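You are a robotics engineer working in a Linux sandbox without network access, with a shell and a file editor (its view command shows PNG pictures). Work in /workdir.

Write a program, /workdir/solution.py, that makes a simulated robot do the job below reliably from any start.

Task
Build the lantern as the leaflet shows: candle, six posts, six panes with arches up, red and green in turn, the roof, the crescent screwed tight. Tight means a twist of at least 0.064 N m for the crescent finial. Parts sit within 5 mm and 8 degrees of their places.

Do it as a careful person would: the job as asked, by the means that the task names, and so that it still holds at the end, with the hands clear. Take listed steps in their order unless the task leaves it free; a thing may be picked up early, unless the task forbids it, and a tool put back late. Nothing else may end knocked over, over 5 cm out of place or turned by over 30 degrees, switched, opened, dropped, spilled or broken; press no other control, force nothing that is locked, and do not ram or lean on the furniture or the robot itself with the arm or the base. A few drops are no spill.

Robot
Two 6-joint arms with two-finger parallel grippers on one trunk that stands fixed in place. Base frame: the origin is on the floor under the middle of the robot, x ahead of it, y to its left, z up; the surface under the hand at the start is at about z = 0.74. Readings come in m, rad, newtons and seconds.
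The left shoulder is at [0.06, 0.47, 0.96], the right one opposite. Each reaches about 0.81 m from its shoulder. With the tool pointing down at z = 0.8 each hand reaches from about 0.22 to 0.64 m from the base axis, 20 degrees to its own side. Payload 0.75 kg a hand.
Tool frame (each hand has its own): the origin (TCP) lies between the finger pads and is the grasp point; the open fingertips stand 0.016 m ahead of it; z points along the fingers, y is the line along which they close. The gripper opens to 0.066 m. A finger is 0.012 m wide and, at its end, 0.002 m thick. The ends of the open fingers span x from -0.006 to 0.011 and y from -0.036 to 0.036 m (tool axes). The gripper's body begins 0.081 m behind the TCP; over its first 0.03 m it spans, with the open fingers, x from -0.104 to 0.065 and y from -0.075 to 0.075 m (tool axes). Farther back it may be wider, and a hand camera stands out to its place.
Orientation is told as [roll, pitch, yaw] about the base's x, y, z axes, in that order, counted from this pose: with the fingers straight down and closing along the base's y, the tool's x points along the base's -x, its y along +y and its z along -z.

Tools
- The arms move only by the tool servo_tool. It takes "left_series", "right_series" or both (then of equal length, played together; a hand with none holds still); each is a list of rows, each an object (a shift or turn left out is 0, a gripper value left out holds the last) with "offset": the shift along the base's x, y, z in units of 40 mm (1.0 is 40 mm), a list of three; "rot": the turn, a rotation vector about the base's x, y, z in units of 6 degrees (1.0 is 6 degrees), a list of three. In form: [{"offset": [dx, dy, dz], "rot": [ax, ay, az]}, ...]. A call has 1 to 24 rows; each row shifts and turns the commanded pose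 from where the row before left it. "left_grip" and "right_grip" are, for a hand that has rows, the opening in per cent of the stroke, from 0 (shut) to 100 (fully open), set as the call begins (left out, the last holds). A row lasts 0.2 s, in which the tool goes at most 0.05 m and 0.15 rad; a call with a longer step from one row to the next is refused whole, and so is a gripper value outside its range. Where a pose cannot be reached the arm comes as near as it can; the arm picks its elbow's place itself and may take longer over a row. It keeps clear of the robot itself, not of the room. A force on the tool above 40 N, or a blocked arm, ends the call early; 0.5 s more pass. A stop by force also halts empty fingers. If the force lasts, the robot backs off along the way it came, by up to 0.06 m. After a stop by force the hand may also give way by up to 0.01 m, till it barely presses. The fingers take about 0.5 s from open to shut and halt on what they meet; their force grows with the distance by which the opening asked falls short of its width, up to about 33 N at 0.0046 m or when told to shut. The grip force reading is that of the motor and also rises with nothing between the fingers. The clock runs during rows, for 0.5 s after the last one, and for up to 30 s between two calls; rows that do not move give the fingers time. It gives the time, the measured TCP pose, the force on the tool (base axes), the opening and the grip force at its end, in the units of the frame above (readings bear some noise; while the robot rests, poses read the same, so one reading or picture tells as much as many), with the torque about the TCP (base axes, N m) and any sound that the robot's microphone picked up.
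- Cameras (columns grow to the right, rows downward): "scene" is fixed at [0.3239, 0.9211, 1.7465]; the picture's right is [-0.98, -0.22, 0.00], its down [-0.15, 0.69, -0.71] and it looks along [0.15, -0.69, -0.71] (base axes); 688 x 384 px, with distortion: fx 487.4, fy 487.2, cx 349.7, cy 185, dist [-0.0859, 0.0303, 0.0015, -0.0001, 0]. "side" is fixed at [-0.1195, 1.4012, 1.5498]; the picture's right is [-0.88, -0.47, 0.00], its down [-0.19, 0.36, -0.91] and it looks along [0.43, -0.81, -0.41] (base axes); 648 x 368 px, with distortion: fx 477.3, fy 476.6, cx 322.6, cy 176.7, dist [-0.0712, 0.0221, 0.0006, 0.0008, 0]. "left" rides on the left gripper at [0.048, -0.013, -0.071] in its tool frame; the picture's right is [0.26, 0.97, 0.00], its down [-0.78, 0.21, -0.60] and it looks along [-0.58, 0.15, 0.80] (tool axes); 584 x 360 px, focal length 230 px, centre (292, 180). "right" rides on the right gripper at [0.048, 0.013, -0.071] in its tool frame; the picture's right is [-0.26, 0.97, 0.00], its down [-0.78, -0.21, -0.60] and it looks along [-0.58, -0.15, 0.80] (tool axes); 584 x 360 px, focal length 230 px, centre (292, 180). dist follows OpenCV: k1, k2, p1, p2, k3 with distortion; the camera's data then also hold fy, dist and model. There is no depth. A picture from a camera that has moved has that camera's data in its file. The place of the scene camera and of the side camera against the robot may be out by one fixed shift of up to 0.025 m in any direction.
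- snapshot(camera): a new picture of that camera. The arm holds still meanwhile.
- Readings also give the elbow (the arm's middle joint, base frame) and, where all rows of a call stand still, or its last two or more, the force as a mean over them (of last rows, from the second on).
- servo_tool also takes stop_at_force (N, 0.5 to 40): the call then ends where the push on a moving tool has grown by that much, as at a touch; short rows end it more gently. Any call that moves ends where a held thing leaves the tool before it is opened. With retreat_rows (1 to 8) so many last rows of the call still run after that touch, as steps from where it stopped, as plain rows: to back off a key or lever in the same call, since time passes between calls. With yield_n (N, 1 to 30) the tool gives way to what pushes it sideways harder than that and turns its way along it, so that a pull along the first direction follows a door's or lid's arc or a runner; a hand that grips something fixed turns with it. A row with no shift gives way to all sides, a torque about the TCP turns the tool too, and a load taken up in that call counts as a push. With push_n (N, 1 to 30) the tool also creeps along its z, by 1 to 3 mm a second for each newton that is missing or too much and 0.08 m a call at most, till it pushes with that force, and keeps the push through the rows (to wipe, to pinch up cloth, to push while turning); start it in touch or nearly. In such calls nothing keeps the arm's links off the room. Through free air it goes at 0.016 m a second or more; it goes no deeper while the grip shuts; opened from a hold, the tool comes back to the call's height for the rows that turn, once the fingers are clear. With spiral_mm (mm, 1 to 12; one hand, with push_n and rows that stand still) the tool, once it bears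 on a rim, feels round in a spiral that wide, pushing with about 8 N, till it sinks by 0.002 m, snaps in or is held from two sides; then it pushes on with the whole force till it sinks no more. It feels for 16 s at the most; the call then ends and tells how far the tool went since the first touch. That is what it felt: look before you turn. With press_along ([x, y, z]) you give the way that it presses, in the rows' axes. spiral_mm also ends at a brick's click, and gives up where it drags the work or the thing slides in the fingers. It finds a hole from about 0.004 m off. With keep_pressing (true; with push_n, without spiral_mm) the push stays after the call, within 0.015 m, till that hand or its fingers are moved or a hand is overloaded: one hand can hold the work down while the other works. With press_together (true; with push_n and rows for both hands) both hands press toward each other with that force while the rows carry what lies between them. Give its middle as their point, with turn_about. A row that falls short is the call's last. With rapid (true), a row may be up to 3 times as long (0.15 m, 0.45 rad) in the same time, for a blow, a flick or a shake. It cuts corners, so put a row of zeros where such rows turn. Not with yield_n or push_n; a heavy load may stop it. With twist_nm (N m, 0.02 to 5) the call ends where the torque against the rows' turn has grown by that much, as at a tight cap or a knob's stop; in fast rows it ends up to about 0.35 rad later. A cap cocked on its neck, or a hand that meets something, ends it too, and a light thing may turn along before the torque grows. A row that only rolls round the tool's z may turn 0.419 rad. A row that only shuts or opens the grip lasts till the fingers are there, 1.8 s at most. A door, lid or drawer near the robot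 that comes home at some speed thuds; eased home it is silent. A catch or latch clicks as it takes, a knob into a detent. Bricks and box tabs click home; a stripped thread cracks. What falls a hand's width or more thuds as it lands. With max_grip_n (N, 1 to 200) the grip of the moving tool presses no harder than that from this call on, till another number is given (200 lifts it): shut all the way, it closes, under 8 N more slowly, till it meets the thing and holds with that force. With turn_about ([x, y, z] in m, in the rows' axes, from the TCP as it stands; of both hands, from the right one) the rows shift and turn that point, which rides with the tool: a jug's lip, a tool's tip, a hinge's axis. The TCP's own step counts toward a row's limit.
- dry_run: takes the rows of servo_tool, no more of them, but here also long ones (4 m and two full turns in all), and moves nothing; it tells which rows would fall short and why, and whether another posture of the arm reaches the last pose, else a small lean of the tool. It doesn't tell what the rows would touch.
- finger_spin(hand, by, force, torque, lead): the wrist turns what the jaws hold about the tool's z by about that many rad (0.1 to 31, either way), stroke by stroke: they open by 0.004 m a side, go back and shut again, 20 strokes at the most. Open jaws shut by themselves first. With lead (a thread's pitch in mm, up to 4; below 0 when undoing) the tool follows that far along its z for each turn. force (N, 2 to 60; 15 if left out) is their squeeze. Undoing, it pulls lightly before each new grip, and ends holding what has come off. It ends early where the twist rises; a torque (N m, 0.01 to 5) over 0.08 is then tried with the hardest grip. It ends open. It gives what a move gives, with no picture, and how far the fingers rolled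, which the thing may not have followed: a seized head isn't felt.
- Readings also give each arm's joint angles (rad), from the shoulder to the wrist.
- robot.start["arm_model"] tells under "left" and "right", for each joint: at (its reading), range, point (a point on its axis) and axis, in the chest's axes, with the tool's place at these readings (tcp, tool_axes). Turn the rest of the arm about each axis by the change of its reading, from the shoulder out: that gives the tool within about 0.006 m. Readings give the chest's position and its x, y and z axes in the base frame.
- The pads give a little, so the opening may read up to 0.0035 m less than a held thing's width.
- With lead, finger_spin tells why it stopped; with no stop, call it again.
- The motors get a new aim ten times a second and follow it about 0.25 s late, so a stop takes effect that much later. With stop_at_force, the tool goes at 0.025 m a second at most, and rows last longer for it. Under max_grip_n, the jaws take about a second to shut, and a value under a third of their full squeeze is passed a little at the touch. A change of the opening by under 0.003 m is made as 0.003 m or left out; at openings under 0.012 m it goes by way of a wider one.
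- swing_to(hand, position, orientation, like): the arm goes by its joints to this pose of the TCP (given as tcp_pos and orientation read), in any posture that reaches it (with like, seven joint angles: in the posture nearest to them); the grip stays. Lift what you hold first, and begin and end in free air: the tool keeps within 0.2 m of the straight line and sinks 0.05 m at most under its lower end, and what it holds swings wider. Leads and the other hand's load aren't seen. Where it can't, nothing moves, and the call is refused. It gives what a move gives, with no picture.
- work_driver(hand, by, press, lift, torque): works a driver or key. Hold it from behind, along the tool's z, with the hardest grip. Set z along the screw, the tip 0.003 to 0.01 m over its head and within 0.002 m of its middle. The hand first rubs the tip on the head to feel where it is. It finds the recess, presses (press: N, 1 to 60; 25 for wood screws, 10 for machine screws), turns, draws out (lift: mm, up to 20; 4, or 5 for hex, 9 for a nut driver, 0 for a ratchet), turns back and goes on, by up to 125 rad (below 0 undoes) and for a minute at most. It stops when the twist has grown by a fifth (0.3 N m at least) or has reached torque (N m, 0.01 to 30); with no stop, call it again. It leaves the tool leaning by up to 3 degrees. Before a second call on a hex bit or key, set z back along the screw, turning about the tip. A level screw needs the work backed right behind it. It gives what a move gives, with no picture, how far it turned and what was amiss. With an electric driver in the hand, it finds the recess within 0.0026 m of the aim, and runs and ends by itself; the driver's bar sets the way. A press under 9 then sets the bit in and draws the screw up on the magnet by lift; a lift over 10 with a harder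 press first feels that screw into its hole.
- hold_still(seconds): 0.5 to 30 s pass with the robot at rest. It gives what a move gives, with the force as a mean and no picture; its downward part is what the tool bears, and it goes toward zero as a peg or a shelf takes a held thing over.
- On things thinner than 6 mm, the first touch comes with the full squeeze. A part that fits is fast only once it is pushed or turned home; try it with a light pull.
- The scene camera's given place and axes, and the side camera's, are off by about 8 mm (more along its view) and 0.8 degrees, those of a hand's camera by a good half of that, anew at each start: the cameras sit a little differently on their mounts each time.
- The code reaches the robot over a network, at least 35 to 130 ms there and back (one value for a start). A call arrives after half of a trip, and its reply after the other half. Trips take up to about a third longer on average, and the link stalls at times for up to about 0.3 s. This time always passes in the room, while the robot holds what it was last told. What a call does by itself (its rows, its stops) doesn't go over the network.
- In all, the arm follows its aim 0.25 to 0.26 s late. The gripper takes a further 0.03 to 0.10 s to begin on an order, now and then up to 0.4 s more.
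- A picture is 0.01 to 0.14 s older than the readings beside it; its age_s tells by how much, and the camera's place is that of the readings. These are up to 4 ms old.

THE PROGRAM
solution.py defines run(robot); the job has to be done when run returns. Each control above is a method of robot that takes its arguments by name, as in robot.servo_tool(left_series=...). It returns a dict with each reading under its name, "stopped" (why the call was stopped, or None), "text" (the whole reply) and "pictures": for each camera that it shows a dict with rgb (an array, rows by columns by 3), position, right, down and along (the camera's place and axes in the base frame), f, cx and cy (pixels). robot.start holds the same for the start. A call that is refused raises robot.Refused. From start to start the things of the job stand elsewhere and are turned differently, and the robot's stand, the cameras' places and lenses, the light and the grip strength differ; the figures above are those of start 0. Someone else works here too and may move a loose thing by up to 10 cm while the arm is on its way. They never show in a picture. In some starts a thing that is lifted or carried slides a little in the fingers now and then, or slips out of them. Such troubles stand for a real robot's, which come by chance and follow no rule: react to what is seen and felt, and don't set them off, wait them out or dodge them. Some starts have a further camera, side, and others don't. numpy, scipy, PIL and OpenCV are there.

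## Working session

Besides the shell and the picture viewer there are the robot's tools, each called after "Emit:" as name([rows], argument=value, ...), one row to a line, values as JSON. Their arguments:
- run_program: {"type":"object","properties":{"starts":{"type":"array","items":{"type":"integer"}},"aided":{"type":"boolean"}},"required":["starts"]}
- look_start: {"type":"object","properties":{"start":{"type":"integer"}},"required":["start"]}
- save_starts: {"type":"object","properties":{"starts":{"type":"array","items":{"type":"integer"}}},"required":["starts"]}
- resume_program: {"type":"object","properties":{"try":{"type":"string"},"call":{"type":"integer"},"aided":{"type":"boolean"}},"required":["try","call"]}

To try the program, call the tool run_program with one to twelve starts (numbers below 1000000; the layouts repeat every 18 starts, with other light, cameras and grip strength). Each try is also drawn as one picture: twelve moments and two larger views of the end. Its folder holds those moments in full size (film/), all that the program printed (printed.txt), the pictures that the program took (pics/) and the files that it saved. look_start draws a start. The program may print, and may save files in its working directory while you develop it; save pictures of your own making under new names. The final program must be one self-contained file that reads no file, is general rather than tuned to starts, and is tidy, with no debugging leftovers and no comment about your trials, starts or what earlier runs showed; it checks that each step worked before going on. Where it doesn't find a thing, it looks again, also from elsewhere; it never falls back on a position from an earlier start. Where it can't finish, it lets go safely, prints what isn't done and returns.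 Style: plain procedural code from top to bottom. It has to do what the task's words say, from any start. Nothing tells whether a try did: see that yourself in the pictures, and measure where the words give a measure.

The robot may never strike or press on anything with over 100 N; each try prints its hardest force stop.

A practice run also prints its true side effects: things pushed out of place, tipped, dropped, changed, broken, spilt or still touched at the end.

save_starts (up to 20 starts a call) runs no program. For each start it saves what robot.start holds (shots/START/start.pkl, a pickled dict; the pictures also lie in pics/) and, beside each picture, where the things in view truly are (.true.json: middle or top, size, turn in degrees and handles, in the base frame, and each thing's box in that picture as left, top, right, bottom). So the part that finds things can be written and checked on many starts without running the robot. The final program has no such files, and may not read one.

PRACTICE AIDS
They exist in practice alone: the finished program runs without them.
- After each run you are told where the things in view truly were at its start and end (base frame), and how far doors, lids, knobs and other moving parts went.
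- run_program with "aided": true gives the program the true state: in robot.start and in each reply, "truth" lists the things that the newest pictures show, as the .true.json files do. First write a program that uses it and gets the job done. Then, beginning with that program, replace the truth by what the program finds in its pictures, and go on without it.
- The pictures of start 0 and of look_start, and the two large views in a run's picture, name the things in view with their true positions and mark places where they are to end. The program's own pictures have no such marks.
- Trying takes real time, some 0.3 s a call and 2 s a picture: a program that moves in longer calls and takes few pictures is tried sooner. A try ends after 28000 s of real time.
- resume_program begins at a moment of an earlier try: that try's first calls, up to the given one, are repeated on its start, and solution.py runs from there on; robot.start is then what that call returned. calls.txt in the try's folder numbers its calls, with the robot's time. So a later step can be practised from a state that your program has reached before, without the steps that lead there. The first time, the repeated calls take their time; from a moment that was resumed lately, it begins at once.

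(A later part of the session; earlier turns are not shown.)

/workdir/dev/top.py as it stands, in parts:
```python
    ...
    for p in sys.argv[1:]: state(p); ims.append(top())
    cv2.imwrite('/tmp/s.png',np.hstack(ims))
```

Emit:
run_program(starts=[281,282,283,284,285,286,287,288,289,290,291,292])

```text
start 281: the program ran to its end; ended at 1451 s after 1051 calls; force stops 0; side effects: none; picture: runs/057_start281/film.png
truly, at the start (base frame, m): lantern base middle [0.591, 0.056, 0.768], turned -2.0 degrees; battery candle middle [0.376, 0.158, 0.785], turned 103.0 degrees; brass post middle [0.395, 0.39, 0.817], turned -90.0 degrees; red pane middle [0.428, -0.098, 0.816], turned -90.0 degrees; brass post middle [0.395, 0.33, 0.817], turned -90.0 degrees; green pane middle [0.503, -0.098, 0.816], turned -90.0 degrees; brass post middle [0.395, 0.27, 0.817], turned -90.0 degrees; red pane middle [0.578, -0.097, 0.816], turned -90.0 degrees; brass post middle [0.455, 0.39, 0.817], turned -90.0 degrees; green pane middle [0.428, -0.183, 0.816], turned -90.0 degrees; brass post middle [0.455, 0.33, 0.817], turned -90.0 degrees; red pane middle [0.503, -0.183, 0.816], turned -90.0 degrees; brass post middle [0.455, 0.27, 0.817], turned -90.0 degrees; green pane middle [0.578, -0.182, 0.816], turned -90.0 degrees; lantern roof middle [0.61, 0.286, 0.796], turned 119.0 degrees; crescent finial middle [0.423, -0.004, 0.761], turned 86.0 degrees
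truly, at the end (base frame, m): lantern base middle [0.45, 0.127, 0.768], turned -6.0 degrees; battery candle middle [0.45, 0.128, 0.797], turned -22.0 degrees; brass post middle [0.423, 0.188, 0.822], turned -96.0 degrees; red pane middle [0.402, 0.162, 0.82], turned -126.0 degrees; brass post middle [0.49, 0.183, 0.821], turned -91.0 degrees; green pane middle [0.397, 0.103, 0.82], turned -65.0 degrees; brass post middle [0.518, 0.121, 0.821], turned -65.0 degrees; red pane middle [0.444, 0.068, 0.82], turned -6.0 degrees; brass post middle [0.382, 0.134, 0.821], turned -132.0 degrees; green pane middle [0.497, 0.092, 0.82], turned -126.0 degrees; brass post middle [0.41, 0.072, 0.821], turned -128.0 degrees; red pane middle [0.503, 0.152, 0.82], turned -65.0 degrees; brass post middle [0.478, 0.066, 0.822], turned -71.0 degrees; green pane middle [0.455, 0.186, 0.82], turned -6.0 degrees; lantern roof middle [0.451, 0.127, 0.911], turned 114.0 degrees; crescent finial middle [0.451, 0.127, 0.972], turned -18.0 degrees
The lantern is built.

start 282: the program ran to its end; ended at 1288 s after 964 calls; force stops 0; side effects: none; picture: runs/057_start282/film.png
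truly, at the start (base frame, m): lantern base middle [0.521, 0.031, 0.768], turned -88.0 degrees; battery candle middle [0.384, 0.126, 0.785], turned 83.0 degrees; brass post middle [0.336, 0.315, 0.817], turned -88.0 degrees; red pane middle [0.387, -0.171, 0.816], turned -88.0 degrees; brass post middle [0.338, 0.255, 0.817], turned -88.0 degrees; green pane middle [0.462, -0.169, 0.816], turned -88.0 degrees; brass post middle [0.34, 0.195, 0.817], turned -88.0 degrees; red pane middle [0.537, -0.166, 0.816], turned -88.0 degrees; brass post middle [0.396, 0.317, 0.817], turned -88.0 degrees; green pane middle [0.39, -0.256, 0.816], turned -88.0 degrees; brass post middle [0.398, 0.257, 0.817], turned -88.0 degrees; red pane middle [0.465, -0.253, 0.816], turned -88.0 degrees; brass post middle [0.4, 0.197, 0.817], turned -88.0 degrees; green pane middle [0.54, -0.251, 0.816], turned -88.0 degrees; lantern roof middle [0.566, 0.256, 0.796], turned 155.0 degrees; crescent finial middle [0.473, -0.106, 0.761], turned -30.0 degrees
truly, at the end (base frame, m): lantern base middle [0.373, 0.059, 0.768], turned -67.0 degrees; battery candle middle [0.373, 0.058, 0.797], turned -13.0 degrees; brass post middle [0.306, 0.068, 0.822], turned -124.0 degrees; red pane middle [0.326, 0.095, 0.82], turned -127.0 degrees; brass post middle [0.413, 0.113, 0.822], turned -95.0 degrees; green pane middle [0.42, 0.023, 0.82], turned -127.0 degrees; brass post middle [0.441, 0.05, 0.821], turned -36.0 degrees; red pane middle [0.366, 0.0, 0.82], turned 173.0 degrees; brass post middle [0.346, 0.122, 0.821], turned -87.0 degrees; green pane middle [0.38, 0.117, 0.82], turned -7.0 degrees; brass post middle [0.332, 0.004, 0.821], turned -123.0 degrees; red pane middle [0.427, 0.082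, 0.82], turned -67.0 degrees; brass post middle [0.399, -0.004, 0.821], turned -103.0 degrees; green pane middle [0.318, 0.037, 0.82], turned -67.0 degrees; lantern roof middle [0.373, 0.059, 0.911], turned 113.0 degrees; crescent finial middle [0.373, 0.059, 0.972], turned -23.0 degrees
The lantern is built.

start 283: the program ran to its end; ended at 1493 s after 1208 calls; force stops 0; side effects: none; picture: runs/057_start283/film.png
truly, at the start (base frame, m): lantern base middle [0.528, 0.03, 0.768], turned -91.0 degrees; battery candle middle [0.331, 0.082, 0.785], turned 68.0 degrees; brass post middle [0.36, 0.324, 0.817], turned -91.0 degrees; red pane middle [0.382, -0.164, 0.816], turned -91.0 degrees; brass post middle [0.359, 0.264, 0.817], turned -91.0 degrees; green pane middle [0.457, -0.166, 0.816], turned -91.0 degrees; brass post middle [0.358, 0.204, 0.817], turned -91.0 degrees; red pane middle [0.532, -0.168, 0.816], turned -91.0 degrees; brass post middle [0.42, 0.322, 0.817], turned -91.0 degrees; green pane middle [0.38, -0.249, 0.816], turned -91.0 degrees; brass post middle [0.419, 0.262, 0.817], turned -91.0 degrees; red pane middle [0.455, -0.251, 0.816], turned -91.0 degrees; brass post middle [0.418, 0.203, 0.817], turned -91.0 degrees; green pane middle [0.53, -0.253, 0.816], turned -91.0 degrees; lantern roof middle [0.588, 0.246, 0.796], turned -96.0 degrees; crescent finial middle [0.386, -0.092, 0.761], turned 161.0 degrees
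truly, at the end (base frame, m): lantern base middle [0.378, 0.065, 0.768], turned -71.0 degrees; battery candle middle [0.379, 0.064, 0.798], turned 116.0 degrees; brass post middle [0.311, 0.077, 0.821], turned -129.0 degrees; red pane middle [0.367, 0.007, 0.82], turned 170.0 degrees; brass post middle [0.334, 0.013, 0.821], turned -125.0 degrees; green pane middle [0.421, 0.027, 0.82], turned -131.0 degrees; brass post middle [0.445, 0.052, 0.822], turned -98.0 degrees; red pane middle [0.334, 0.103, 0.82], turned -131.0 degrees; brass post middle [0.355, 0.129, 0.821], turned -101.0 degrees; green pane middle [0.323, 0.045, 0.82], turned -71.0 degrees; brass post middle [0.422, 0.116, 0.822], turned -100.0 degrees; red pane middle [0.434, 0.084, 0.82], turned -71.0 degrees; brass post middle [0.401, 0.001, 0.822], turned -95.0 degrees; green pane middle [0.389, 0.123, 0.82], turned -11.0 degrees; lantern roof middle [0.377, 0.064, 0.911], turned -131.0 degrees; crescent finial middle [0.377, 0.064, 0.972], turned -26.0 degrees
The lantern is built.

start 284: the program ran to its end; ended at 1373 s after 972 calls; force stops 0; side effects: none; picture: runs/057_start284/film.png
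truly, at the start (base frame, m): lantern base middle [0.497, 0.015, 0.768], turned -1.0 degrees; battery candle middle [0.367, 0.134, 0.785], turned 157.0 degrees; brass post middle [0.359, 0.339, 0.817], turned -91.0 degrees; red pane middle [0.381, -0.149, 0.816], turned -91.0 degrees; brass post middle [0.358, 0.279, 0.817], turned -91.0 degrees; green pane middle [0.456, -0.151, 0.816], turned -91.0 degrees; brass post middle [0.356, 0.219, 0.817], turned -91.0 degrees; red pane middle [0.531, -0.153, 0.816], turned -91.0 degrees; brass post middle [0.419, 0.338, 0.817], turned -91.0 degrees; green pane middle [0.379, -0.234, 0.816], turned -91.0 degrees; brass post middle [0.418, 0.278, 0.817], turned -91.0 degrees; red pane middle [0.454, -0.236, 0.816], turned -91.0 degrees; brass post middle [0.416, 0.218, 0.817], turned -91.0 degrees; green pane middle [0.529, -0.238, 0.816], turned -91.0 degrees; lantern roof middle [0.563, 0.284, 0.796], turned -91.0 degrees; crescent finial middle [0.371, -0.011, 0.779], turned -91.0 degrees
truly, at the end (base frame, m): lantern base middle [0.384, 0.09, 0.768], turned -6.0 degrees; battery candle middle [0.384, 0.09, 0.797], turned 46.0 degrees; brass post middle [0.317, 0.097, 0.821], turned -132.0 degrees; red pane middle [0.337, 0.124, 0.82], turned -126.0 degrees; brass post middle [0.424, 0.145, 0.822], turned -100.0 degrees; green pane middle [0.432, 0.055, 0.82], turned -126.0 degrees; brass post middle [0.452, 0.082, 0.821], turned -98.0 degrees; red pane middle [0.377, 0.031, 0.82], turned 174.0 degrees; brass post middle [0.357, 0.152, 0.821], turned -101.0 degrees; green pane middle [0.33, 0.066, 0.82], turned 113.0 degrees; brass post middle [0.344, 0.035, 0.821], turned -134.0 degrees; red pane middle [0.439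, 0.112, 0.82], turned -66.0 degrees; brass post middle [0.412, 0.027, 0.821], turned -131.0 degrees; green pane middle [0.391, 0.146, 0.82], turned -6.0 degrees; lantern roof middle [0.384, 0.09, 0.911], turned -127.0 degrees; crescent finial middle [0.384, 0.09, 0.972], turned -25.0 degrees
The lantern is built.

start 285: the program ran to its end; ended at 1351 s after 1051 calls; force stops 0; side effects: none; picture: runs/057_start285/film.png
truly, at the start (base frame, m): lantern base middle [0.506, 0.007, 0.768], turned -22.0 degrees; battery candle middle [0.341, 0.101, 0.785], turned 35.0 degrees; brass post middle [0.342, 0.307, 0.817], turned -90.0 degrees; red pane middle [0.373, -0.18, 0.816], turned -90.0 degrees; brass post middle [0.342, 0.247, 0.817], turned -90.0 degrees; green pane middle [0.448, -0.181, 0.816], turned -90.0 degrees; brass post middle [0.341, 0.187, 0.817], turned -90.0 degrees; red pane middle [0.523, -0.181, 0.816], turned -90.0 degrees; brass post middle [0.402, 0.307, 0.817], turned -90.0 degrees; green pane middle [0.373, -0.265, 0.816], turned -90.0 degrees; brass post middle [0.402, 0.247, 0.817], turned -90.0 degrees; red pane middle [0.448, -0.266, 0.816], turned -90.0 degrees; brass post middle [0.401, 0.187, 0.817], turned -90.0 degrees; green pane middle [0.523, -0.266, 0.816], turned -90.0 degrees; lantern roof middle [0.569, 0.255, 0.796], turned -132.0 degrees; crescent finial middle [0.347, -0.097, 0.761], turned 144.0 degrees
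truly, at the end (base frame, m): lantern base middle [0.363, 0.05, 0.768], turned -8.0 degrees; battery candle middle [0.363, 0.05, 0.797], turned -19.0 degrees; brass post middle [0.296, 0.06, 0.821], turned -130.0 degrees; red pane middle [0.317, 0.086, 0.82], turned -128.0 degrees; brass post middle [0.321, -0.004, 0.821], turned -134.0 degrees; green pane middle [0.41, 0.013, 0.82], turned -128.0 degrees; brass post middle [0.43, 0.04, 0.822], turned -90.0 degrees; red pane middle [0.355, -0.009, 0.82], turned 172.0 degrees; brass post middle [0.338, 0.113, 0.821], turned -99.0 degrees; green pane middle [0.371, 0.108, 0.82], turned -8.0 degrees; brass post middle [0.405, 0.102, 0.822], turned -95.0 degrees; red pane middle [0.418, 0.07, 0.82], turned -68.0 degrees; brass post middle [0.389, -0.014, 0.822], turned -150.0 degrees; green pane middle [0.309, 0.028, 0.82], turned -68.0 degrees; lantern roof middle [0.361, 0.049, 0.911], turned 172.0 degrees; crescent finial middle [0.361, 0.049, 0.972], turned -28.0 degrees
The lantern is built.

start 286: the program ran to its end; ended at 1302 s after 945 calls; force stops 0; side effects: none; picture: runs/057_start286/film.png
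truly, at the start (base frame, m): lantern base middle [0.504, -0.021, 0.768], turned -146.0 degrees; battery candle middle [0.332, 0.062, 0.785], turned 95.0 degrees; brass post middle [0.289, 0.286, 0.817], turned -89.0 degrees; red pane middle [0.333, -0.201, 0.816], turned -89.0 degrees; brass post middle [0.29, 0.226, 0.817], turned -89.0 degrees; green pane middle [0.408, -0.199, 0.816], turned -89.0 degrees; brass post middle [0.291, 0.166, 0.817], turned -89.0 degrees; red pane middle [0.482, -0.198, 0.816], turned -89.0 degrees; brass post middle [0.349, 0.287, 0.817], turned -89.0 degrees; green pane middle [0.334, -0.286, 0.816], turned -89.0 degrees; brass post middle [0.35, 0.227, 0.817], turned -89.0 degrees; red pane middle [0.409, -0.284, 0.816], turned -89.0 degrees; brass post middle [0.351, 0.167, 0.817], turned -89.0 degrees; green pane middle [0.484, -0.282, 0.816], turned -89.0 degrees; lantern roof middle [0.511, 0.277, 0.796], turned -151.0 degrees; crescent finial middle [0.542, -0.18, 0.761], turned -3.0 degrees
truly, at the end (base frame, m): lantern base middle [0.321, 0.021, 0.768], turned -131.0 degrees; battery candle middle [0.321, 0.021, 0.798], turned 68.0 degrees; brass post middle [0.254, 0.034, 0.821], turned -131.0 degrees; red pane middle [0.377, 0.041, 0.82], turned 109.0 degrees; brass post middle [0.365, 0.072, 0.822], turned -99.0 degrees; green pane middle [0.366, -0.017, 0.82], turned -131.0 degrees; brass post middle [0.388, 0.008, 0.821], turned -68.0 degrees; red pane middle [0.277, 0.059, 0.82], turned -131.0 degrees; brass post middle [0.299, 0.084, 0.822], turned -98.0 degrees; green pane middle [0.333, 0.079, 0.82], turned -11.0 degrees; brass post middle [0.276, -0.03, 0.821], turned -124.0 degrees; red pane middle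 [0.31, -0.036, 0.82], turned 169.0 degrees; brass post middle [0.344, -0.043, 0.821], turned -163.0 degrees; green pane middle [0.265, 0.003, 0.82], turned -71.0 degrees; lantern roof middle [0.322, 0.021, 0.911], turned 169.0 degrees; crescent finial middle [0.322, 0.021, 0.972], turned -30.0 degrees
The lantern is built.

start 287: the program ran to its end; ended at 1399 s after 992 calls; force stops 0; side effects: none; picture: runs/057_start287/film.png
truly, at the start (base frame, m): lantern base middle [0.589, 0.039, 0.768], turned -93.0 degrees; battery candle middle [0.365, 0.075, 0.785], turned -57.0 degrees; brass post middle [0.407, 0.321, 0.817], turned -92.0 degrees; red pane middle [0.424, -0.167, 0.816], turned -92.0 degrees; brass post middle [0.405, 0.261, 0.817], turned -92.0 degrees; green pane middle [0.499, -0.169, 0.816], turned -92.0 degrees; brass post middle [0.403, 0.201, 0.817], turned -92.0 degrees; red pane middle [0.574, -0.172, 0.816], turned -92.0 degrees; brass post middle [0.467, 0.319, 0.817], turned -92.0 degrees; green pane middle [0.421, -0.252, 0.816], turned -92.0 degrees; brass post middle [0.465, 0.259, 0.817], turned -92.0 degrees; red pane middle [0.496, -0.254, 0.816], turned -92.0 degrees; brass post middle [0.463, 0.199, 0.817], turned -92.0 degrees; green pane middle [0.571, -0.257, 0.816], turned -92.0 degrees; lantern roof middle [0.629, 0.341, 0.796], turned 2.0 degrees; crescent finial middle [0.479, -0.098, 0.761], turned 153.0 degrees
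truly, at the end (base frame, m): lantern base middle [0.412, 0.069, 0.768], turned -70.0 degrees; battery candle middle [0.412, 0.069, 0.797], turned -140.0 degrees; brass post middle [0.345, 0.081, 0.821], turned -126.0 degrees; red pane middle [0.367, 0.108, 0.82], turned -130.0 degrees; brass post middle [0.368, 0.017, 0.821], turned -121.0 degrees; green pane middle [0.457, 0.032, 0.82], turned -130.0 degrees; brass post middle [0.479, 0.058, 0.821], turned -125.0 degrees; red pane middle [0.403, 0.011, 0.82], turned 170.0 degrees; brass post middle [0.388, 0.133, 0.821], turned -101.0 degrees; green pane middle [0.422, 0.127, 0.82], turned -10.0 degrees; brass post middle [0.455, 0.122, 0.822], turned -98.0 degrees; red pane middle [0.467, 0.09, 0.82], turned -70.0 degrees; brass post middle [0.435, 0.006, 0.822], turned -63.0 degrees; green pane middle [0.356, 0.05, 0.82], turned -70.0 degrees; lantern roof middle [0.412, 0.069, 0.911], turned -10.0 degrees; crescent finial middle [0.412, 0.069, 0.972], turned -25.0 degrees
The lantern is built.

start 288: the program ran to its end; ended at 1342 s after 966 calls; force stops 0; side effects: none; picture: runs/057_start288/film.png
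truly, at the start (base frame, m): lantern base middle [0.56, 0.064, 0.768], turned -80.0 degrees; battery candle middle [0.387, 0.159, 0.785], turned -122.0 degrees; brass post middle [0.406, 0.338, 0.817], turned -91.0 degrees; red pane middle [0.435, -0.15, 0.816], turned -91.0 degrees; brass post middle [0.406, 0.278, 0.817], turned -91.0 degrees; green pane middle [0.51, -0.15, 0.816], turned -91.0 degrees; brass post middle [0.405, 0.218, 0.817], turned -91.0 degrees; red pane middle [0.585, -0.151, 0.816], turned -91.0 degrees; brass post middle [0.466, 0.337, 0.817], turned -91.0 degrees; green pane middle [0.434, -0.235, 0.816], turned -91.0 degrees; brass post middle [0.466, 0.277, 0.817], turned -91.0 degrees; red pane middle [0.509, -0.235, 0.816], turned -91.0 degrees; brass post middle [0.465, 0.217, 0.817], turned -91.0 degrees; green pane middle [0.584, -0.236, 0.816], turned -91.0 degrees; lantern roof middle [0.611, 0.302, 0.796], turned 69.0 degrees; crescent finial middle [0.411, -0.042, 0.761], turned -140.0 degrees
truly, at the end (base frame, m): lantern base middle [0.427, 0.087, 0.768], turned -66.0 degrees; battery candle middle [0.427, 0.087, 0.797], turned 158.0 degrees; brass post middle [0.36, 0.094, 0.822], turned -124.0 degrees; red pane middle [0.422, 0.029, 0.82], turned 174.0 degrees; brass post middle [0.388, 0.032, 0.821], turned -116.0 degrees; green pane middle [0.475, 0.053, 0.82], turned -126.0 degrees; brass post middle [0.495, 0.081, 0.821], turned -124.0 degrees; red pane middle [0.379, 0.121, 0.82], turned -126.0 degrees; brass post middle [0.399, 0.149, 0.822], turned -100.0 degrees; green pane middle [0.373, 0.064, 0.82], turned 114.0 degrees; brass post middle [0.466, 0.142, 0.822], turned -92.0 degrees; red pane middle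 [0.481, 0.112, 0.82], turned -66.0 degrees; brass post middle [0.455, 0.026, 0.822], turned -126.0 degrees; green pane middle [0.434, 0.146, 0.82], turned -6.0 degrees; lantern roof middle [0.428, 0.086, 0.911], turned 54.0 degrees; crescent finial middle [0.428, 0.086, 0.972], turned -23.0 degrees
The lantern is built.

start 289: the program ran to its end; ended at 1385 s after 1060 calls; force stops 0; side effects: none; picture: runs/057_start289/film.png
truly, at the start (base frame, m): lantern base middle [0.533, 0.114, 0.768], turned -93.0 degrees; battery candle middle [0.349, 0.17, 0.785], turned -36.0 degrees; brass post middle [0.371, 0.412, 0.817], turned -93.0 degrees; red pane middle [0.382, -0.077, 0.816], turned -93.0 degrees; brass post middle [0.368, 0.352, 0.817], turned -93.0 degrees; green pane middle [0.457, -0.08, 0.816], turned -93.0 degrees; brass post middle [0.365, 0.292, 0.817], turned -93.0 degrees; red pane middle [0.532, -0.083, 0.816], turned -93.0 degrees; brass post middle [0.431, 0.409, 0.817], turned -93.0 degrees; green pane middle [0.379, -0.162, 0.816], turned -93.0 degrees; brass post middle [0.428, 0.349, 0.817], turned -93.0 degrees; red pane middle [0.454, -0.165, 0.816], turned -93.0 degrees; brass post middle [0.425, 0.289, 0.817], turned -93.0 degrees; green pane middle [0.529, -0.168, 0.816], turned -93.0 degrees; lantern roof middle [0.568, 0.461, 0.796], turned -20.0 degrees; crescent finial middle [0.585, -0.048, 0.761], turned -117.0 degrees
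truly, at the end (base frame, m): lantern base middle [0.402, 0.107, 0.768], turned -93.0 degrees; battery candle middle [0.402, 0.107, 0.797], turned 36.0 degrees; brass post middle [0.344, 0.143, 0.821], turned -154.0 degrees; red pane middle [0.435, 0.156, 0.82], turned -33.0 degrees; brass post middle [0.342, 0.075, 0.821], turned -120.0 degrees; green pane middle [0.372, 0.059, 0.82], turned -33.0 degrees; brass post middle [0.399, 0.039, 0.821], turned -132.0 degrees; red pane middle [0.43, 0.055, 0.82], turned -153.0 degrees; brass post middle [0.404, 0.175, 0.822], turned -128.0 degrees; green pane middle [0.461, 0.105, 0.82], turned -93.0 degrees; brass post middle [0.462, 0.139, 0.821], turned -92.0 degrees; red pane middle [0.343, 0.109, 0.82], turned -93.0 degrees; brass post middle [0.46, 0.071, 0.821], turned -88.0 degrees; green pane middle [0.375, 0.16, 0.82], turned 27.0 degrees; lantern roof middle [0.403, 0.108, 0.911], turned -93.0 degrees; crescent finial middle [0.403, 0.108, 0.972], turned -21.0 degrees
The lantern is built.

start 290: the program ran to its end; ended at 1207 s after 936 calls; force stops 0; side effects: none; picture: runs/057_start290/film.png
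truly, at the start (base frame, m): lantern base middle [0.546, 0.086, 0.768], turned -87.0 degrees; battery candle middle [0.328, 0.202, 0.785], turned 64.0 degrees; brass post middle [0.311, 0.401, 0.817], turned -92.0 degrees; red pane middle [0.326, -0.087, 0.816], turned -92.0 degrees; brass post middle [0.309, 0.341, 0.817], turned -92.0 degrees; green pane middle [0.401, -0.09, 0.816], turned -92.0 degrees; brass post middle [0.306, 0.281, 0.817], turned -92.0 degrees; red pane middle [0.476, -0.093, 0.816], turned -92.0 degrees; brass post middle [0.371, 0.399, 0.817], turned -92.0 degrees; green pane middle [0.323, -0.172, 0.816], turned -92.0 degrees; brass post middle [0.369, 0.339, 0.817], turned -92.0 degrees; red pane middle [0.397, -0.175, 0.816], turned -92.0 degrees; brass post middle [0.366, 0.279, 0.817], turned -92.0 degrees; green pane middle [0.472, -0.178, 0.816], turned -92.0 degrees; lantern roof middle [0.505, 0.394, 0.796], turned 70.0 degrees; crescent finial middle [0.577, -0.133, 0.761], turned -154.0 degrees
truly, at the end (base frame, m): lantern base middle [0.337, 0.052, 0.768], turned -70.0 degrees; battery candle middle [0.337, 0.052, 0.798], turned 24.0 degrees; brass post middle [0.314, 0.117, 0.821], turned -136.0 degrees; red pane middle [0.393, 0.072, 0.82], turned -70.0 degrees; brass post middle [0.381, 0.104, 0.821], turned -102.0 degrees; green pane middle [0.347, 0.11, 0.82], turned -10.0 degrees; brass post middle [0.404, 0.04, 0.821], turned -105.0 degrees; red pane middle [0.295, 0.09, 0.82], turned -130.0 degrees; brass post middle [0.27, 0.064, 0.821], turned -166.0 degrees; green pane middle [0.382, 0.015, 0.82], turned -130.0 degrees; brass post middle [0.293, 0.0, 0.821], turned -135.0 degrees; red pane middle [0.327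, -0.006, 0.82], turned 170.0 degrees; brass post middle [0.36, -0.012, 0.821], turned -133.0 degrees; green pane middle [0.282, 0.033, 0.82], turned -70.0 degrees; lantern roof middle [0.336, 0.053, 0.911], turned 50.0 degrees; crescent finial middle [0.336, 0.053, 0.972], turned -29.0 degrees
The lantern is built.

start 291: the program ran to its end; ended at 1313 s after 976 calls; force stops 0; side effects: none; picture: runs/057_start291/film.png
truly, at the start (base frame, m): lantern base middle [0.483, -0.008, 0.768], turned -91.0 degrees; battery candle middle [0.309, 0.048, 0.785], turned 37.0 degrees; brass post middle [0.312, 0.284, 0.817], turned -91.0 degrees; red pane middle [0.339, -0.203, 0.816], turned -91.0 degrees; brass post middle [0.311, 0.224, 0.817], turned -91.0 degrees; green pane middle [0.414, -0.204, 0.816], turned -91.0 degrees; brass post middle [0.31, 0.164, 0.817], turned -91.0 degrees; red pane middle [0.489, -0.205, 0.816], turned -91.0 degrees; brass post middle [0.372, 0.284, 0.817], turned -91.0 degrees; green pane middle [0.338, -0.288, 0.816], turned -91.0 degrees; brass post middle [0.371, 0.224, 0.817], turned -91.0 degrees; red pane middle [0.413, -0.289, 0.816], turned -91.0 degrees; brass post middle [0.37, 0.164, 0.817], turned -91.0 degrees; green pane middle [0.488, -0.29, 0.816], turned -91.0 degrees; lantern roof middle [0.544, 0.173, 0.796], turned -180.0 degrees; crescent finial middle [0.412, -0.135, 0.761], turned 14.0 degrees
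truly, at the end (base frame, m): lantern base middle [0.339, 0.024, 0.768], turned -71.0 degrees; battery candle middle [0.34, 0.024, 0.797], turned -34.0 degrees; brass post middle [0.318, 0.087, 0.822], turned -132.0 degrees; red pane middle [0.395, 0.042, 0.82], turned -72.0 degrees; brass post middle [0.384, 0.075, 0.821], turned -99.0 degrees; green pane middle [0.384, -0.015, 0.82], turned -131.0 degrees; brass post middle [0.405, 0.012, 0.822], turned -36.0 degrees; red pane middle [0.295, 0.062, 0.82], turned -131.0 degrees; brass post middle [0.273, 0.037, 0.822], turned -127.0 degrees; green pane middle [0.351, 0.081, 0.82], turned -11.0 degrees; brass post middle [0.295, -0.028, 0.821], turned -124.0 degrees; red pane middle [0.328, -0.034, 0.82], turned 169.0 degrees; brass post middle [0.361, -0.041, 0.821], turned -152.0 degrees; green pane middle [0.284, 0.005, 0.82], turned -71.0 degrees; lantern roof middle [0.339, 0.023, 0.911], turned 169.0 degrees; crescent finial middle [0.339, 0.023, 0.972], turned -34.0 degrees
The lantern is built.

start 292: the program ran to its end; ended at 1325 s after 975 calls; force stops 0; side effects: none; picture: runs/057_start292/film.png
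truly, at the start (base frame, m): lantern base middle [0.551, 0.004, 0.768], turned 154.0 degrees; battery candle middle [0.382, 0.102, 0.785], turned 132.0 degrees; brass post middle [0.335, 0.327, 0.817], turned -90.0 degrees; red pane middle [0.367, -0.16, 0.816], turned -90.0 degrees; brass post middle [0.335, 0.267, 0.817], turned -90.0 degrees; green pane middle [0.442, -0.16, 0.816], turned -90.0 degrees; brass post middle [0.334, 0.207, 0.817], turned -90.0 degrees; red pane middle [0.517, -0.16, 0.816], turned -90.0 degrees; brass post middle [0.395, 0.327, 0.817], turned -90.0 degrees; green pane middle [0.367, -0.245, 0.816], turned -90.0 degrees; brass post middle [0.395, 0.267, 0.817], turned -90.0 degrees; red pane middle [0.442, -0.245, 0.816], turned -90.0 degrees; brass post middle [0.394, 0.207, 0.817], turned -90.0 degrees; green pane middle [0.517, -0.245, 0.816], turned -90.0 degrees; lantern roof middle [0.537, 0.334, 0.796], turned -78.0 degrees; crescent finial middle [0.353, -0.07, 0.761], turned -177.0 degrees
truly, at the end (base frame, m): lantern base middle [0.375, 0.067, 0.768], turned 168.0 degrees; battery candle middle [0.375, 0.067, 0.797], turned 74.0 degrees; brass post middle [0.353, 0.131, 0.822], turned -105.0 degrees; red pane middle [0.331, 0.107, 0.82], turned 48.0 degrees; brass post middle [0.42, 0.118, 0.822], turned -100.0 degrees; green pane middle [0.419, 0.028, 0.82], turned -131.0 degrees; brass post middle [0.442, 0.054, 0.821], turned -96.0 degrees; red pane middle [0.363, 0.01, 0.82], turned 169.0 degrees; brass post middle [0.308, 0.081, 0.821], turned -136.0 degrees; green pane middle [0.319, 0.048, 0.82], turned -72.0 degrees; brass post middle [0.33, 0.016, 0.821], turned -107.0 degrees; red pane middle [0.431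, 0.085, 0.82], turned -71.0 degrees; brass post middle [0.397, 0.003, 0.821], turned -132.0 degrees; green pane middle [0.386, 0.125, 0.82], turned -12.0 degrees; lantern roof middle [0.375, 0.066, 0.911], turned -131.0 degrees; crescent finial middle [0.375, 0.066, 0.972], turned -27.0 degrees
The lantern is built.
```

```bash
cd /workdir; cmp solution.py tmp/solution_057.py && echo same; tail -n 1 runs/057_*/printed.txt
```

```text
same
==> runs/057_start281/printed.txt <==
The lantern is built.

==> runs/057_start282/printed.txt <==
The lantern is built.

==> runs/057_start283/printed.txt <==
The lantern is built.

==> runs/057_start284/printed.txt <==
The lantern is built.

==> runs/057_start285/printed.txt <==
The lantern is built.

==> runs/057_start286/printed.txt <==
The lantern is built.

==> runs/057_start287/printed.txt <==
The lantern is built.

==> runs/057_start288/printed.txt <==
The lantern is built.

==> runs/057_start289/printed.txt <==
The lantern is built.

==> runs/057_start290/printed.txt <==
The lantern is built.

==> runs/057_start291/printed.txt <==
The lantern is built.

==> runs/057_start292/printed.txt <==
The lantern is built.
```

```bash
cd /workdir; cmp solution.py runs/057_start292/solution.py && echo same-as-run; grep -h -v "servo_tool$\|snapshot$\|swing_to$" runs/057_*/calls.txt | head; for d in runs/057_*; do echo -n "$d $(grep -c -v 'servo_tool$\|snapshot$\|swing_to$' $d/calls.txt); "; done; echo; python3 - <<'E'
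import cv2,glob,numpy as np
ims=[]
for d in sorted(glob.glob('runs/057_*')):
    f=sorted(glob.glob(d+'/film/*.png'))[-1]; im=cv2.imread(f); h,w=im.shape[:2]
    im=cv2.resize(im[int(.1*h):int(.95*h),int(.3*w):int(.75*w)],(320,340),interpolation=cv2.INTER_CUBIC); cv2.putText(im,d[-3:],(5,20),0,.7,(0,255,255),2); ims.append(im)
cv2.imwrite('/tmp/s.png',np.vstack([np.hstack(ims[i:i+4]) for i in (0,4,8)]))
E
```

```text
same-as-run
runs/057_start281 0; runs/057_start282 0; runs/057_start283 0; runs/057_start284 0; runs/057_start285 0; runs/057_start286 0; runs/057_start287 0; runs/057_start288 0; runs/057_start289 0; runs/057_start290 0; runs/057_start291 0; runs/057_start292 0; 
```

View /tmp/s.png

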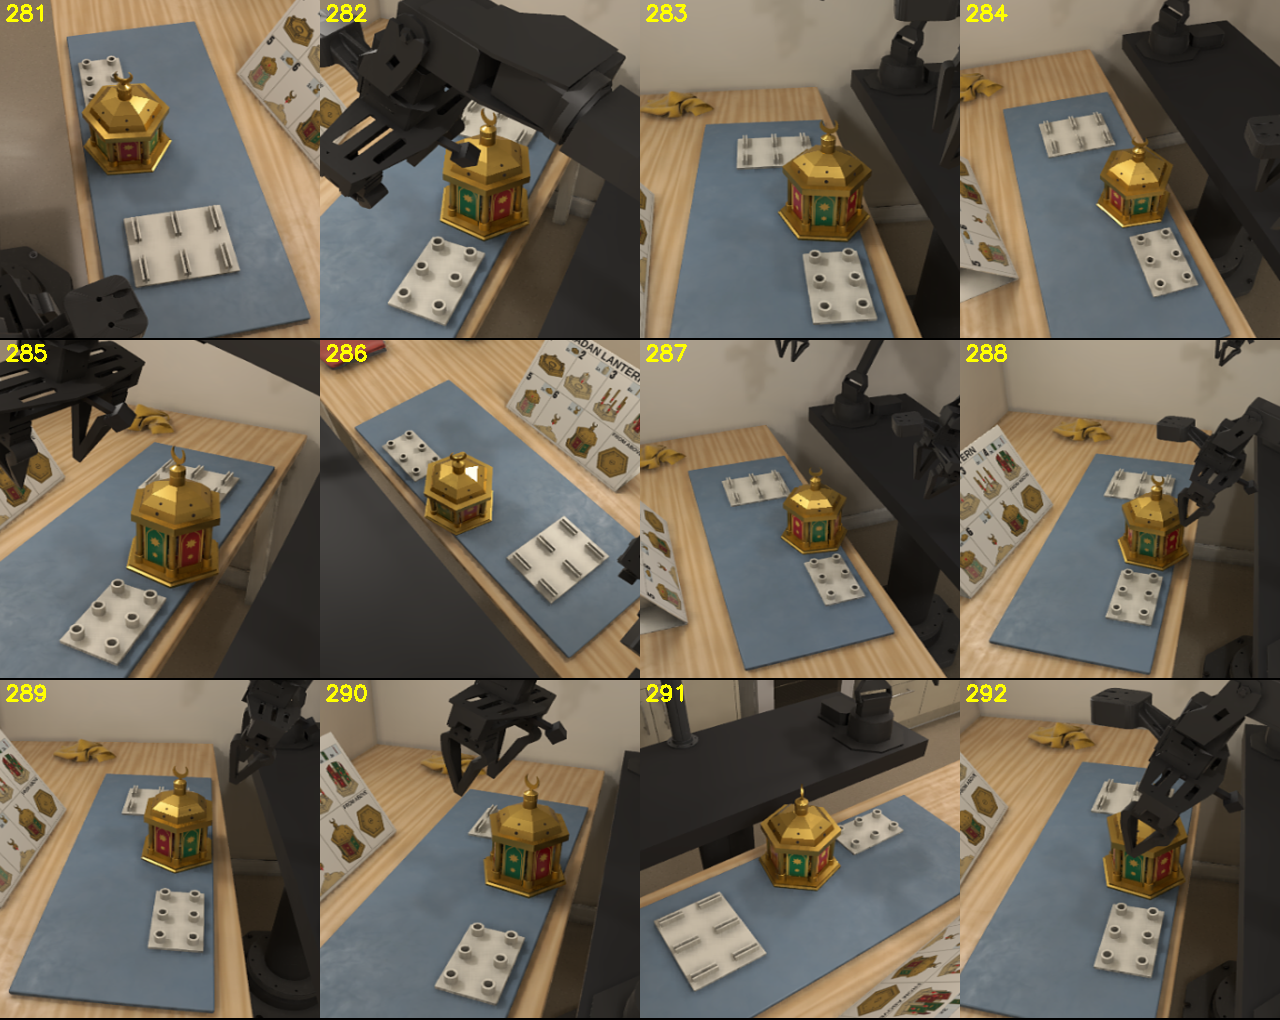

